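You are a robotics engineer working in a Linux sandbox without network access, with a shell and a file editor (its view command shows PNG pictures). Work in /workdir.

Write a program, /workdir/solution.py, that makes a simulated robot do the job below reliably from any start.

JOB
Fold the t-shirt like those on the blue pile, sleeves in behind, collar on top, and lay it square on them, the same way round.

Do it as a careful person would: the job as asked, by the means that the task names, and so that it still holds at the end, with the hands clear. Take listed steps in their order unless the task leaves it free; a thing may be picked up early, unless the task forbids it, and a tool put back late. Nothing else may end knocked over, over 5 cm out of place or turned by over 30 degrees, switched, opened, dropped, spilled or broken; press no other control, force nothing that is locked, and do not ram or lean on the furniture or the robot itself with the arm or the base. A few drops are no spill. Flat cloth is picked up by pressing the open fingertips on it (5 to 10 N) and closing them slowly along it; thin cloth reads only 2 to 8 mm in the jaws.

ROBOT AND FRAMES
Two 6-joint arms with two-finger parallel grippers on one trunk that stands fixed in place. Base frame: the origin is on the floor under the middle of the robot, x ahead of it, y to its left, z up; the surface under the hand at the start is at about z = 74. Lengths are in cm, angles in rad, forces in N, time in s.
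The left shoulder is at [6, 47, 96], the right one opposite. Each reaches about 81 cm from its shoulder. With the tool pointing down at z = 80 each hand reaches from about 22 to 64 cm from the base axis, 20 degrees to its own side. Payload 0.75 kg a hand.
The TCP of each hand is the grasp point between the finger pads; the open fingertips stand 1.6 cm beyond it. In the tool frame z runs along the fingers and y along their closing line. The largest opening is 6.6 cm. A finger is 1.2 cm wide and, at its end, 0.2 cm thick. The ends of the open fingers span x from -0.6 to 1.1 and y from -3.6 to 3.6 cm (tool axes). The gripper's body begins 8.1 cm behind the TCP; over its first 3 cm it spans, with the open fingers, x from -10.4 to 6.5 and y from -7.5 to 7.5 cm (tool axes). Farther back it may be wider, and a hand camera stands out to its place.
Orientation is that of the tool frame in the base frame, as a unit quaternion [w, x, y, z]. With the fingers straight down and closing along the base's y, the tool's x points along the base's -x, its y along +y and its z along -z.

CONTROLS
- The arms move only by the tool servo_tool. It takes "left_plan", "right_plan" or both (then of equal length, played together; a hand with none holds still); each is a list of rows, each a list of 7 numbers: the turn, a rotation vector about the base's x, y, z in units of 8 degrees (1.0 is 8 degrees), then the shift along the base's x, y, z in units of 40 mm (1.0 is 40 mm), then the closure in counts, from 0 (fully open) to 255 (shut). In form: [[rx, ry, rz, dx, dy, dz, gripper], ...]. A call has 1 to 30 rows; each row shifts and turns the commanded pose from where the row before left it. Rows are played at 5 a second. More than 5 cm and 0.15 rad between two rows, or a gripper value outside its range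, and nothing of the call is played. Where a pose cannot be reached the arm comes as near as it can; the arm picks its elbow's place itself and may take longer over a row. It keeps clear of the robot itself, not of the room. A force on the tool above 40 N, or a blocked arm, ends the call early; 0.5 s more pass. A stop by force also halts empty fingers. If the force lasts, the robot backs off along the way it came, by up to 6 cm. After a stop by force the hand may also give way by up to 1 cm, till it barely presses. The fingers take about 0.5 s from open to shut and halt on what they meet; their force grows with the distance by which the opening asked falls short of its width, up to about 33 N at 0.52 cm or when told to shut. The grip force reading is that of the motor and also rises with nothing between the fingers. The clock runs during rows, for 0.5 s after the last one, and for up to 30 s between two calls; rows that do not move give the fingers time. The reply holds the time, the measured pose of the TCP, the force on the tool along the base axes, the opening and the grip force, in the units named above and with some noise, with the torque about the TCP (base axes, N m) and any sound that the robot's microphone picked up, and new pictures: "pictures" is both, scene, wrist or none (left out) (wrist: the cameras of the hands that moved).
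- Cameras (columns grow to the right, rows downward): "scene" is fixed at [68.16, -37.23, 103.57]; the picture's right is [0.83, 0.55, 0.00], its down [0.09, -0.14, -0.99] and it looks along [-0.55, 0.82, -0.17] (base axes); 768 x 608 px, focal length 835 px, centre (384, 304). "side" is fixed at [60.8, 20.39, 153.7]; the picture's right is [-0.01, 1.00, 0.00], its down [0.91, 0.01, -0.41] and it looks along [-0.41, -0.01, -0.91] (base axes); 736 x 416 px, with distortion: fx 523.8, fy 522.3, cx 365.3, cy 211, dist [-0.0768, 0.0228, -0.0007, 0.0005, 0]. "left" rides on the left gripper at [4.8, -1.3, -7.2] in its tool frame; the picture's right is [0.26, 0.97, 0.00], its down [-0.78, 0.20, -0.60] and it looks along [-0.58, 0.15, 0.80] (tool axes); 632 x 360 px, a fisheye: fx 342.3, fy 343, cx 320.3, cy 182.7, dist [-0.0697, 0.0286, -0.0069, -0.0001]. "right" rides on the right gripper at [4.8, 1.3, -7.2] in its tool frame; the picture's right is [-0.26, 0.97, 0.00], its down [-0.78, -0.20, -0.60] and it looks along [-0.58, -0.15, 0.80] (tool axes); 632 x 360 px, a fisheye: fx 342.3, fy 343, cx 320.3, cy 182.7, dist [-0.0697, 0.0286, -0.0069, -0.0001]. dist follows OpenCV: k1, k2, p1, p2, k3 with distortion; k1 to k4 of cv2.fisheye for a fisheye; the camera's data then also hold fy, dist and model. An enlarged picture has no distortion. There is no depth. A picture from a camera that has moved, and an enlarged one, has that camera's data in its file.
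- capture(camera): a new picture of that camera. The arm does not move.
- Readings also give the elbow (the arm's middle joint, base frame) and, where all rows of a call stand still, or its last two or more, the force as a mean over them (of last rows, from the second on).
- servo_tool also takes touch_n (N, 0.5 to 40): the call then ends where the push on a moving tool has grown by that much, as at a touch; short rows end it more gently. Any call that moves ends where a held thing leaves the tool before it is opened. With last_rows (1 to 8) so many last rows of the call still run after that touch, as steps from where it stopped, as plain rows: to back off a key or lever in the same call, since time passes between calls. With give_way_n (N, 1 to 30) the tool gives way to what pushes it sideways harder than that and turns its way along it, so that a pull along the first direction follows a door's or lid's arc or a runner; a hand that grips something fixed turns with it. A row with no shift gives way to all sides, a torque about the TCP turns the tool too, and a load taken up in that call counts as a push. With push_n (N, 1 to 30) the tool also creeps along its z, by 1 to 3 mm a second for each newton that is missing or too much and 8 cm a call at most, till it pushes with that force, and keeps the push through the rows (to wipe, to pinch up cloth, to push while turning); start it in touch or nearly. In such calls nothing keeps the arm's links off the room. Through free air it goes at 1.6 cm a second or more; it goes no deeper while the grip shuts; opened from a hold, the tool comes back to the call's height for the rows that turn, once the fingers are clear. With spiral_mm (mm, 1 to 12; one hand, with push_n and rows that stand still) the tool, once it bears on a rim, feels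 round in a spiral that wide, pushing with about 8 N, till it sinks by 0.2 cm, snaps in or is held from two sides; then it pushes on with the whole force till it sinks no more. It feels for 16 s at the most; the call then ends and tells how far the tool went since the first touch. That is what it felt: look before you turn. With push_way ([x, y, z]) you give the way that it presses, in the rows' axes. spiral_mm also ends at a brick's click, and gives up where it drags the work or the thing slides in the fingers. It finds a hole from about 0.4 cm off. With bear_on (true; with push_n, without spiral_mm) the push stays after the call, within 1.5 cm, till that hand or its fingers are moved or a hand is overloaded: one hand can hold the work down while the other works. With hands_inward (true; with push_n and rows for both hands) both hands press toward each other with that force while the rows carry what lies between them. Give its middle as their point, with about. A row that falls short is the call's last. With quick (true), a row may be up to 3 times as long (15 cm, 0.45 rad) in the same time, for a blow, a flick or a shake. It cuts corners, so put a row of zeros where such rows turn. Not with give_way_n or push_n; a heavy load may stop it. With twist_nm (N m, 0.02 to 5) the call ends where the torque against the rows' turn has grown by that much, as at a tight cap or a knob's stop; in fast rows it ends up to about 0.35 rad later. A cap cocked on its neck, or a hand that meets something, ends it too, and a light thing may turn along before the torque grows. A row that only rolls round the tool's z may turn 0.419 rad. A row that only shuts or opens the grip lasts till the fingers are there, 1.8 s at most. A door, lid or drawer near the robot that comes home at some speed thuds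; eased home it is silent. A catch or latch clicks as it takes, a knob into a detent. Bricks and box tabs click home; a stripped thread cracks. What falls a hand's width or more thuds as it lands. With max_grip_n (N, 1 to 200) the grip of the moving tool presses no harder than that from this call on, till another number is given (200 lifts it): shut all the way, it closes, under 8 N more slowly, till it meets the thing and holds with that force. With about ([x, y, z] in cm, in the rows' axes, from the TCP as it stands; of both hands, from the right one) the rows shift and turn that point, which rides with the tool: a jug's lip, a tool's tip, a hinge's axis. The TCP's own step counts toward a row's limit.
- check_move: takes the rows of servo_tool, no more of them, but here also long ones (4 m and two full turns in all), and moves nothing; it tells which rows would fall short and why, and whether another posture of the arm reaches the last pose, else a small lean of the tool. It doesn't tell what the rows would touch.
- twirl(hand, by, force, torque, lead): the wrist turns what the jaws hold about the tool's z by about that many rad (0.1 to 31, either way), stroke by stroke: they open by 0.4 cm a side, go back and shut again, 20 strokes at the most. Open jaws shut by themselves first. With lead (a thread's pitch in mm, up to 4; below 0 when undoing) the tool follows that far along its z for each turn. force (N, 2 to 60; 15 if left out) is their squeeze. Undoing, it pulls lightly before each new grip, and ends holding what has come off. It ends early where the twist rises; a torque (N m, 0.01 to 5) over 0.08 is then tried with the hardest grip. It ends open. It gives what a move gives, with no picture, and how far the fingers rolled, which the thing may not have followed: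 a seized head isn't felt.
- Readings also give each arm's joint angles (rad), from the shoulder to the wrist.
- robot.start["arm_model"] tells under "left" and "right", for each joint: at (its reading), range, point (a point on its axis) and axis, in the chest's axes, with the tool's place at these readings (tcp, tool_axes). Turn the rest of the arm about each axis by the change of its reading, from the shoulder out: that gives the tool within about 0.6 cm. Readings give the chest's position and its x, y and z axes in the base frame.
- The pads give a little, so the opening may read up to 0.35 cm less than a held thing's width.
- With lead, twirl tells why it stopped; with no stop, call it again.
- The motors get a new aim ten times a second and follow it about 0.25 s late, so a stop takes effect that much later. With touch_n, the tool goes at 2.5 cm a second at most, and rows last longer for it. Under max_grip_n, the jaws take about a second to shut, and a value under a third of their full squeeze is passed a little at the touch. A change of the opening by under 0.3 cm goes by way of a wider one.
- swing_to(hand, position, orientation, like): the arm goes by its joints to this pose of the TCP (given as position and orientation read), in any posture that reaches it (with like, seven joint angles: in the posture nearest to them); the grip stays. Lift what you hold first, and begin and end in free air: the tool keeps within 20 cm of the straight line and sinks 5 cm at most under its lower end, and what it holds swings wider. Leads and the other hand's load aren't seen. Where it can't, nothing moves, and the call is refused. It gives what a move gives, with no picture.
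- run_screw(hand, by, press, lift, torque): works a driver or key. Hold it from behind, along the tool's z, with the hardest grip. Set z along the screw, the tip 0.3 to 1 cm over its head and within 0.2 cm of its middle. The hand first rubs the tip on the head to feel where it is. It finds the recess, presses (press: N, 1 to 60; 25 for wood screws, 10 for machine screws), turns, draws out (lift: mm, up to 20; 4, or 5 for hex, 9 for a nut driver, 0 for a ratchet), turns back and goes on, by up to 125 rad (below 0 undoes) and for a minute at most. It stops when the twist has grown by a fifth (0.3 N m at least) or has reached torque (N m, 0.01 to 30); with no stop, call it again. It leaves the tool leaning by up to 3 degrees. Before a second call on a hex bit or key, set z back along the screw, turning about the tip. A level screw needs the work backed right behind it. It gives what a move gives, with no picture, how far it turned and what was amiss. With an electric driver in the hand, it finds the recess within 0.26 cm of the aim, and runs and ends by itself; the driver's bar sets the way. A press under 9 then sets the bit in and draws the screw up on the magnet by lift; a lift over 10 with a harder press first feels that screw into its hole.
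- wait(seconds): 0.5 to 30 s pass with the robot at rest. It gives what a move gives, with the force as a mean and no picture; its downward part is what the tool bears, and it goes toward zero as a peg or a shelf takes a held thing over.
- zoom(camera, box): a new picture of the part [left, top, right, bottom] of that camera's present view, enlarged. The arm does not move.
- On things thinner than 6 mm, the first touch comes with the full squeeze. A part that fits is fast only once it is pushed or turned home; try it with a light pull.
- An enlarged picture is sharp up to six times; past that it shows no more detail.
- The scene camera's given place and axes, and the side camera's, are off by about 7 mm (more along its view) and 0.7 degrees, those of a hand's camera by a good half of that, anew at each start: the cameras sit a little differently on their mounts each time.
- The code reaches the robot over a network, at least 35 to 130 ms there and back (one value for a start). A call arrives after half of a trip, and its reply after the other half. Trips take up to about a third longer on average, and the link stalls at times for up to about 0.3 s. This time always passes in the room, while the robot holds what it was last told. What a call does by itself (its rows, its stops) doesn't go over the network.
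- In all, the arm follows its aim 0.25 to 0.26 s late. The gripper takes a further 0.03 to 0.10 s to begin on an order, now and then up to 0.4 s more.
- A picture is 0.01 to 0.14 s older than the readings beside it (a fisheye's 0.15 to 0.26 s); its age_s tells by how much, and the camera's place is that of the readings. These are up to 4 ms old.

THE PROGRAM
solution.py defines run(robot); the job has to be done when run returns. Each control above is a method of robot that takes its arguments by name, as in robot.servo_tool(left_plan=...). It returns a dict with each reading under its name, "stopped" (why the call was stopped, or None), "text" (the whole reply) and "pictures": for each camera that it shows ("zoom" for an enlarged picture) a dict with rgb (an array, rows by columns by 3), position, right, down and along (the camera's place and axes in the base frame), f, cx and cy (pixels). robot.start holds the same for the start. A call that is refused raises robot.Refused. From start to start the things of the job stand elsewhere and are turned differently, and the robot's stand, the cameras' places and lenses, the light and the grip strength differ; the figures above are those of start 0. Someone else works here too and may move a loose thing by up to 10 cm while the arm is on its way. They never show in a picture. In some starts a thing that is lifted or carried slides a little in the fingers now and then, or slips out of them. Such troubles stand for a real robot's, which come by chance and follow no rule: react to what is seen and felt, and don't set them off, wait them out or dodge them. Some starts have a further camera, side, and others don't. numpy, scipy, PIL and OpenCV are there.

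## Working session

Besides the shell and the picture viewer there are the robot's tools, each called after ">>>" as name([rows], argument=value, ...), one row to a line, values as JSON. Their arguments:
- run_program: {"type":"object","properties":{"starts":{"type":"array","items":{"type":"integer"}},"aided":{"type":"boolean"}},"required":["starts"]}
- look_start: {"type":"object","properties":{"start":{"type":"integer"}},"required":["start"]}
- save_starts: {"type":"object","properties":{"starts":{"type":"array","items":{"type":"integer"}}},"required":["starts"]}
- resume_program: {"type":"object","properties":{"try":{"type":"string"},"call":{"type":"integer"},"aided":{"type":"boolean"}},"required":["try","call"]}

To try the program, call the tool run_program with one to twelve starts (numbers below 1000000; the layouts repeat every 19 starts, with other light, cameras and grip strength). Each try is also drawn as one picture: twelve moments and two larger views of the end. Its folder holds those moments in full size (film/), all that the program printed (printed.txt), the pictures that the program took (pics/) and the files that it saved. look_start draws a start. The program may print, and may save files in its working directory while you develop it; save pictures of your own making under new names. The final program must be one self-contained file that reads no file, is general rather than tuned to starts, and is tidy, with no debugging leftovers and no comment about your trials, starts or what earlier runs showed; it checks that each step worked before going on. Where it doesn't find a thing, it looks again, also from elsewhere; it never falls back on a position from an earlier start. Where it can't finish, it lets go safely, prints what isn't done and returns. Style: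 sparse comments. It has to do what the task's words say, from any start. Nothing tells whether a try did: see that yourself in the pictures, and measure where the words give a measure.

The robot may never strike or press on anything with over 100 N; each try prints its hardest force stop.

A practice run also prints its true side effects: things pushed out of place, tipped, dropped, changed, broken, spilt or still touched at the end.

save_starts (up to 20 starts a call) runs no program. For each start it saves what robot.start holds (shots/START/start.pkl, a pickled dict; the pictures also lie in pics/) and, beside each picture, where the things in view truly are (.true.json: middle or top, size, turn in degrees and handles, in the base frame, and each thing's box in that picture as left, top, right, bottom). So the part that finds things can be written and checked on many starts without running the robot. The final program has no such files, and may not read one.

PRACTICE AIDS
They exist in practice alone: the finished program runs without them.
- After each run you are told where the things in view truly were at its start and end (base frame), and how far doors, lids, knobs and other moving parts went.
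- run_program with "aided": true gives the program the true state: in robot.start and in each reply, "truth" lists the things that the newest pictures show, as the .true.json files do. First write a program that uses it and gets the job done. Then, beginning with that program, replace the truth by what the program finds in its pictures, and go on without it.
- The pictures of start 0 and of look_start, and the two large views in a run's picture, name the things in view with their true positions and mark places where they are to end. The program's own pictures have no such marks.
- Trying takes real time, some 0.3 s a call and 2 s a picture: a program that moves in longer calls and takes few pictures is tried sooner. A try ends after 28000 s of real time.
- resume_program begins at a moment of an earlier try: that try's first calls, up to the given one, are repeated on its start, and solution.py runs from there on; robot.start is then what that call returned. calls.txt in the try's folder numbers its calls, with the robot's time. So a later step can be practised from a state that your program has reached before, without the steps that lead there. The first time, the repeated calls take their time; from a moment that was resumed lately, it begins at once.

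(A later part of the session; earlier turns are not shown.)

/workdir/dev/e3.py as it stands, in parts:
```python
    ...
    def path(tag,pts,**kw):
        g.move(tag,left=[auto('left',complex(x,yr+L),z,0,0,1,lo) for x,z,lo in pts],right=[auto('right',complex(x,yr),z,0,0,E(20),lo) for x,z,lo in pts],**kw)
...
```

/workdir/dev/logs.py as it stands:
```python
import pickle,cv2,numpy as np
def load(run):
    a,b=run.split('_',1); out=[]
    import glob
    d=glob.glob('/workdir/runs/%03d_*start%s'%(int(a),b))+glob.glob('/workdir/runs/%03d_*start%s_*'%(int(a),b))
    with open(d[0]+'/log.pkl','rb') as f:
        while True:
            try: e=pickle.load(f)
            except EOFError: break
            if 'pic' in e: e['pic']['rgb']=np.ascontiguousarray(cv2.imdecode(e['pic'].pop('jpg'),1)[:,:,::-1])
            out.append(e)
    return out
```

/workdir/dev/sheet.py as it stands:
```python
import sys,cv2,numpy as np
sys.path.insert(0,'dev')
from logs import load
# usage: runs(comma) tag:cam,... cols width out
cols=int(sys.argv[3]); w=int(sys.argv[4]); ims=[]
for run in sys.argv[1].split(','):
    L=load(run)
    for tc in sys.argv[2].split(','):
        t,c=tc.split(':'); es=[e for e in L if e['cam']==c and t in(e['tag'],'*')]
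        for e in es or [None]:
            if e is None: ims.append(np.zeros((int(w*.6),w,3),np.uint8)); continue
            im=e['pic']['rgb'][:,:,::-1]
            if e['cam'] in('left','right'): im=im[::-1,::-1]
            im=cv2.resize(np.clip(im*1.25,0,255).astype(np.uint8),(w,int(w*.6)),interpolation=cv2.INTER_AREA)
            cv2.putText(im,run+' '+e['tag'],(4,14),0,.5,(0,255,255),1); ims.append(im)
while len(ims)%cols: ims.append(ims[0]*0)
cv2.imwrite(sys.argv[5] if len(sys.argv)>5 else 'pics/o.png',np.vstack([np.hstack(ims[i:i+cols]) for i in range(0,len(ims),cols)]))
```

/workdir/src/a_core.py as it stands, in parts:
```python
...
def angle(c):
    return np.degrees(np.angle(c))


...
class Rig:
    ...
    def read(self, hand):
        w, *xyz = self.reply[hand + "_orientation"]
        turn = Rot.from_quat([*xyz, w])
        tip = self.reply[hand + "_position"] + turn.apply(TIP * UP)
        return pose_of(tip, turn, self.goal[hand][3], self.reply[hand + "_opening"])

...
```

View /workdir/pics/o.png

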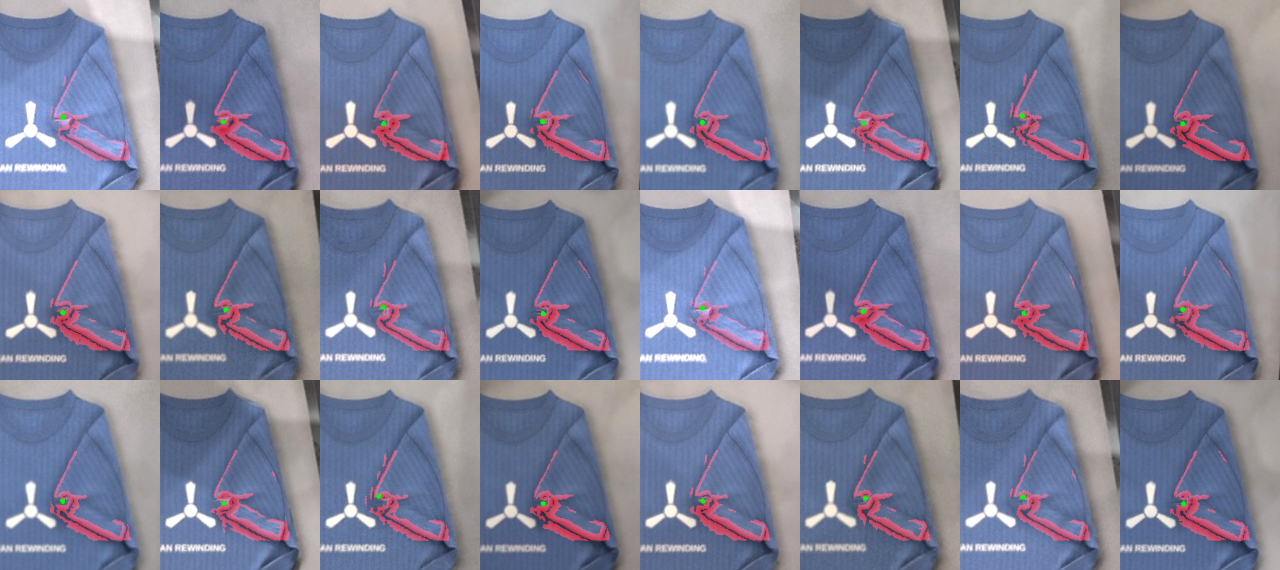

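```bash
cd /workdir && cat > dev/final.py <<'E'
import sys,glob,re,ast,numpy as np
def parse(l): return {k:ast.literal_eval(v) for k,v in re.findall(r'(\w+)=(\S+)',l)}
def c(p): return complex(p[0],p[1])
def f(z): return '(%.1f,%.1f)'%(z.real,z.imag)
for run in sys.argv[1:]:
  for d in sorted(glob.glob('runs/%03d_*'%int(run)),key=lambda d:int(d.split('start')[1].split('_')[0])):
    L=open(d+'/out.txt').read().split('\n'); S={}; first={}; laid=None; flag=0
    for l in L:
        if re.match(r'    (T|P0|P1) ',l): k=l.split()[0]; S[k]=parse(l); first.setdefault(k,S[k])
        if 'fold_sides.rise' in l: flag=1
        if flag==1 and l.startswith('MAP'): laid=dict(S); flag=2
    if not laid: continue
    for name,s in(('laid',laid),(' end',S)):
        P=s['P1']; up=np.exp(1j*np.radians(P['yaw']+90)); o=lambda p:(c(p)-c(P['centre']))/up; T=s['T']
        cs=sorted(map(o,T['corners']),key=lambda z:np.angle(z)%6.283)
        print(d.split('start')[1].rjust(4),name,*map(f,cs),'neck',f(o(T['neck'])),'z%.1f'%(T['neck'][2]-77.9),'top %.1f'%(T['top_z']-77.9),'own',*[f(o(p)) for p in T['own_corners']],
          *(['P%d %.1f/%d'%(i,abs(c(s['P%d'%i]['centre'])-c(first['P%d'%i]['centre'])),s['P%d'%i]['yaw']-first['P%d'%i]['yaw']) for i in(0,1)] if name==' end' else []))
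E
python dev/final.py 11; sed -n '/note_print (4/,$p' runs/011_start12/out.txt | tail -48 | grep -v '    T \|approach\|rise\|MAP' | cut -c1-150
```

```text
   0 laid (14.1,12.6) (-17.0,11.6) (-22.7,-12.1) (15.3,-13.8) neck (16.1,-3.1) z0.2 top 6.2 own (-11.3,-10.5) (-12.9,8.9) (1.0,2.7) (3.9,-2.1)
   0  end (14.2,12.3) (-16.9,11.5) (-21.3,-13.1) (15.2,-14.1) neck (16.1,-3.5) z0.2 top 5.6 own (-11.4,-10.6) (-12.8,8.9) (1.0,2.6) (3.9,-2.3) P0 1.0/3 P1 1.0/2
   2 laid (12.2,13.2) (-15.3,12.6) (-19.7,-9.9) (14.3,-11.5) neck (15.2,-1.8) z0.2 top 8.4 own (-4.6,-4.1) (-19.1,6.4) (3.6,3.9) (-1.8,-3.2)
   2  end (12.3,13.1) (-15.0,12.3) (-19.6,-10.4) (17.5,-8.6) neck (15.6,-1.8) z0.2 top 8.2 own (-4.4,-4.4) (-19.1,6.1) (3.7,3.7) (-1.6,-3.4) P0 2.8/-7 P1 2.8/-5
   5 laid (14.3,13.2) (-17.0,10.6) (-18.9,-10.7) (16.5,-13.2) neck (15.8,-0.0) z0.5 top 4.8 own (13.7,13.1) (6.7,5.9) (7.1,3.1) (3.2,-2.9)
   5  end (14.3,13.1) (-16.9,10.4) (-18.8,-10.8) (16.4,-13.3) neck (15.9,-0.1) z0.5 top 4.7 own (13.8,13.1) (6.7,5.8) (7.2,3.1) (3.3,-3.0) P0 1.1/2 P1 1.7/3
   7 laid (17.5,11.9) (-10.6,11.2) (-16.7,-10.0) (18.4,-13.1) neck (18.1,-5.1) z0.4 top 5.9 own (15.7,3.1) (-0.4,10.0) (2.3,1.7) (7.0,0.4)
   7  end (17.8,11.6) (-10.4,11.3) (-16.8,-9.8) (18.3,-13.3) neck (18.1,-5.4) z0.3 top 5.8 own (15.8,2.9) (-0.2,10.1) (2.3,1.8) (7.0,0.5) P0 15.2/-72 P1 14.2/-77
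   8 laid (12.9,14.6) (-15.1,12.2) (-17.7,-13.0) (14.5,-13.1) neck (15.0,-0.7) z1.3 top 4.9 own (9.3,11.6) (6.7,4.9) (1.4,4.0) (3.7,-4.5)
   8  end (13.0,14.5) (-15.1,12.0) (-17.7,-13.1) (14.6,-13.2) neck (15.0,-0.8) z1.4 top 4.8 own (9.3,11.6) (6.7,4.8) (1.5,4.0) (3.6,-4.5) P0 1.3/2 P1 1.3/2
  12 laid (14.9,12.9) (-16.5,11.7) (-16.5,-10.6) (15.3,-12.9) neck (16.1,-1.8) z0.5 top 8.1 own (16.3,8.8) (9.3,2.0) (1.6,2.1) (3.5,-5.7)
  12  end (14.9,12.7) (-16.6,11.2) (-16.5,-11.0) (15.4,-13.1) neck (16.1,-2.0) z0.5 top 8.0 own (16.2,8.6) (9.3,1.8) (1.4,2.0) (3.4,-5.9) P0 1.9/1 P1 2.2/-1
  13 laid (12.7,14.3) (-18.1,10.0) (-20.1,-9.5) (14.6,-9.9) neck (15.2,-2.9) z0.2 top 7.8 own (-7.3,1.7) (-19.0,7.8) (2.5,3.8) (5.7,-2.3)
  13  end (13.3,14.6) (-18.1,9.8) (-20.1,-9.0) (14.0,-9.2) neck (14.7,-1.8) z0.2 top 7.7 own (-7.4,1.8) (-19.0,7.8) (2.6,3.6) (5.5,-2.1) P0 3.3/9 P1 5.2/10
  17 laid (14.1,12.2) (-16.6,12.2) (-16.8,-10.3) (16.4,-12.5) neck (15.8,-1.3) z0.2 top 5.6 own (8.5,7.2) (10.6,4.2) (5.7,2.9) (2.0,-4.7)
  17  end (13.9,12.2) (-16.8,11.6) (-16.6,-10.8) (16.5,-12.4) neck (15.7,-1.2) z0.2 top 5.4 own (8.4,7.3) (10.5,4.2) (5.7,2.9) (2.0,-4.8) P0 1.3/1 P1 0.6/1
   seen note_print (45-24.4j) ang -42.9
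177 slide.stroke t=196/1378 r p=[ 37.6 -29.5   0.3] yaw=91 ln=16 err=[-0.5 -0.4  0.4] F=[-3. -2.  1.] op=6.6
    P0 centre=[45.7,-46.6,74.9] yaw=-93.0 tilt=0
    P1 centre=[45.3,-46.4,76.9] yaw=-91.0 tilt=0
   seen slide.look (39.3-49.4j) ang 3.8
186 slide.stroke t=212/1426 r p=[ 39.1 -33.8   0.5] yaw=97 ln=16 err=[-0.6 -0.1  0.6] F=[-4. -2.  2.] op=6.6
    P0 centre=[46.8,-49.9,74.9] yaw=-87.0 tilt=0
    P1 centre=[46.5,-50.3,76.9] yaw=-84.0 tilt=0
   seen slide.look (40.9-54.2j) ang 9.9
195 slide.stroke t=228/1456 r p=[ 37.3 -64.3   0.5] yaw=91 ln=13 err=[-0.1  0.1  0.7] F=[-3.  2.  1.] op=6.6
    P0 centre=[47.1,-49.1,74.9] yaw=-93.0 tilt=0
    P1 centre=[46.8,-48.6,76.9] yaw=-92.0 tilt=0
   seen slide.look (40.9-51.7j) ang 2.3
204 slide.stroke t=244/1482 r p=[ 41.2 -64.3   0.4] yaw=90 ln=13 err=[-0.5  0.2  0.5] F=[-4.  2.  2.] op=6.6
   seen slide.look (40.9-51.7j) ang 2.5
213 slide.stroke t=260/1505 r p=[ 40.8 -64.4   0.5] yaw=90 ln=13 err=[-0.5  0.2  0.6] F=[-4.  3.  1.] op=6.6
    P1 centre=[46.9,-48.5,76.9] yaw=-92.0 tilt=0
   seen slide.look (40.9-51.6j) ang 2.3
   TROUBLE slide._t ('the pile did not slide to its place',)
```

```bash
cd /workdir && ls runs/011_start8/film runs/011_start8/pics | head -40; python dev/sheet.py 11_5,11_8,11_12,11_17 'fold_sides:left,fold_sides:right' 4 360 pics/a.png; python - <<'E'
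import sys,cv2,numpy as np
sys.path.insert(0,'/workdir/dev')
from logs import load
ims=[]
for r in('11_5','11_8','11_12','11_17'):
    L=load(r); i=max(k for k,e in enumerate(L) if e['tag']=='fold_sides')
    es=[L[i+k] for k in (2,4)]+[e for e in L[i:] if e['tag']=='slide.stroke'][:1]
    ims.append(np.hstack([cv2.resize(np.clip(e['pic']['rgb'][:,:,::-1]*1.3,0,255).astype(np.uint8),(474,270)) for e in es]))
cv2.imwrite('/workdir/pics/b.png',np.vstack(ims))
E
```

```text
runs/011_start8/film:
00_0s.png
01_17s.png
02_34s.png
03_45s.png
04_58s.png
05_72s.png
06_91s.png
07_112s.png
08_136s.png
09_151s.png
10_167s.png
11_189s.png

runs/011_start8/pics:
000_left.json
000_left.png
000_right.json
000_right.png
000_scene.json
000_scene.png
000_side.json
000_side.png
002_left.json
002_left.png
003_right.json
003_right.png
005_left.json
005_left.png
006_right.json
006_right.png
009_left.json
009_left.png
010_right.json
010_right.png
012_left.json
012_left.png
013_right.json
013_right.png
016_left.json
```

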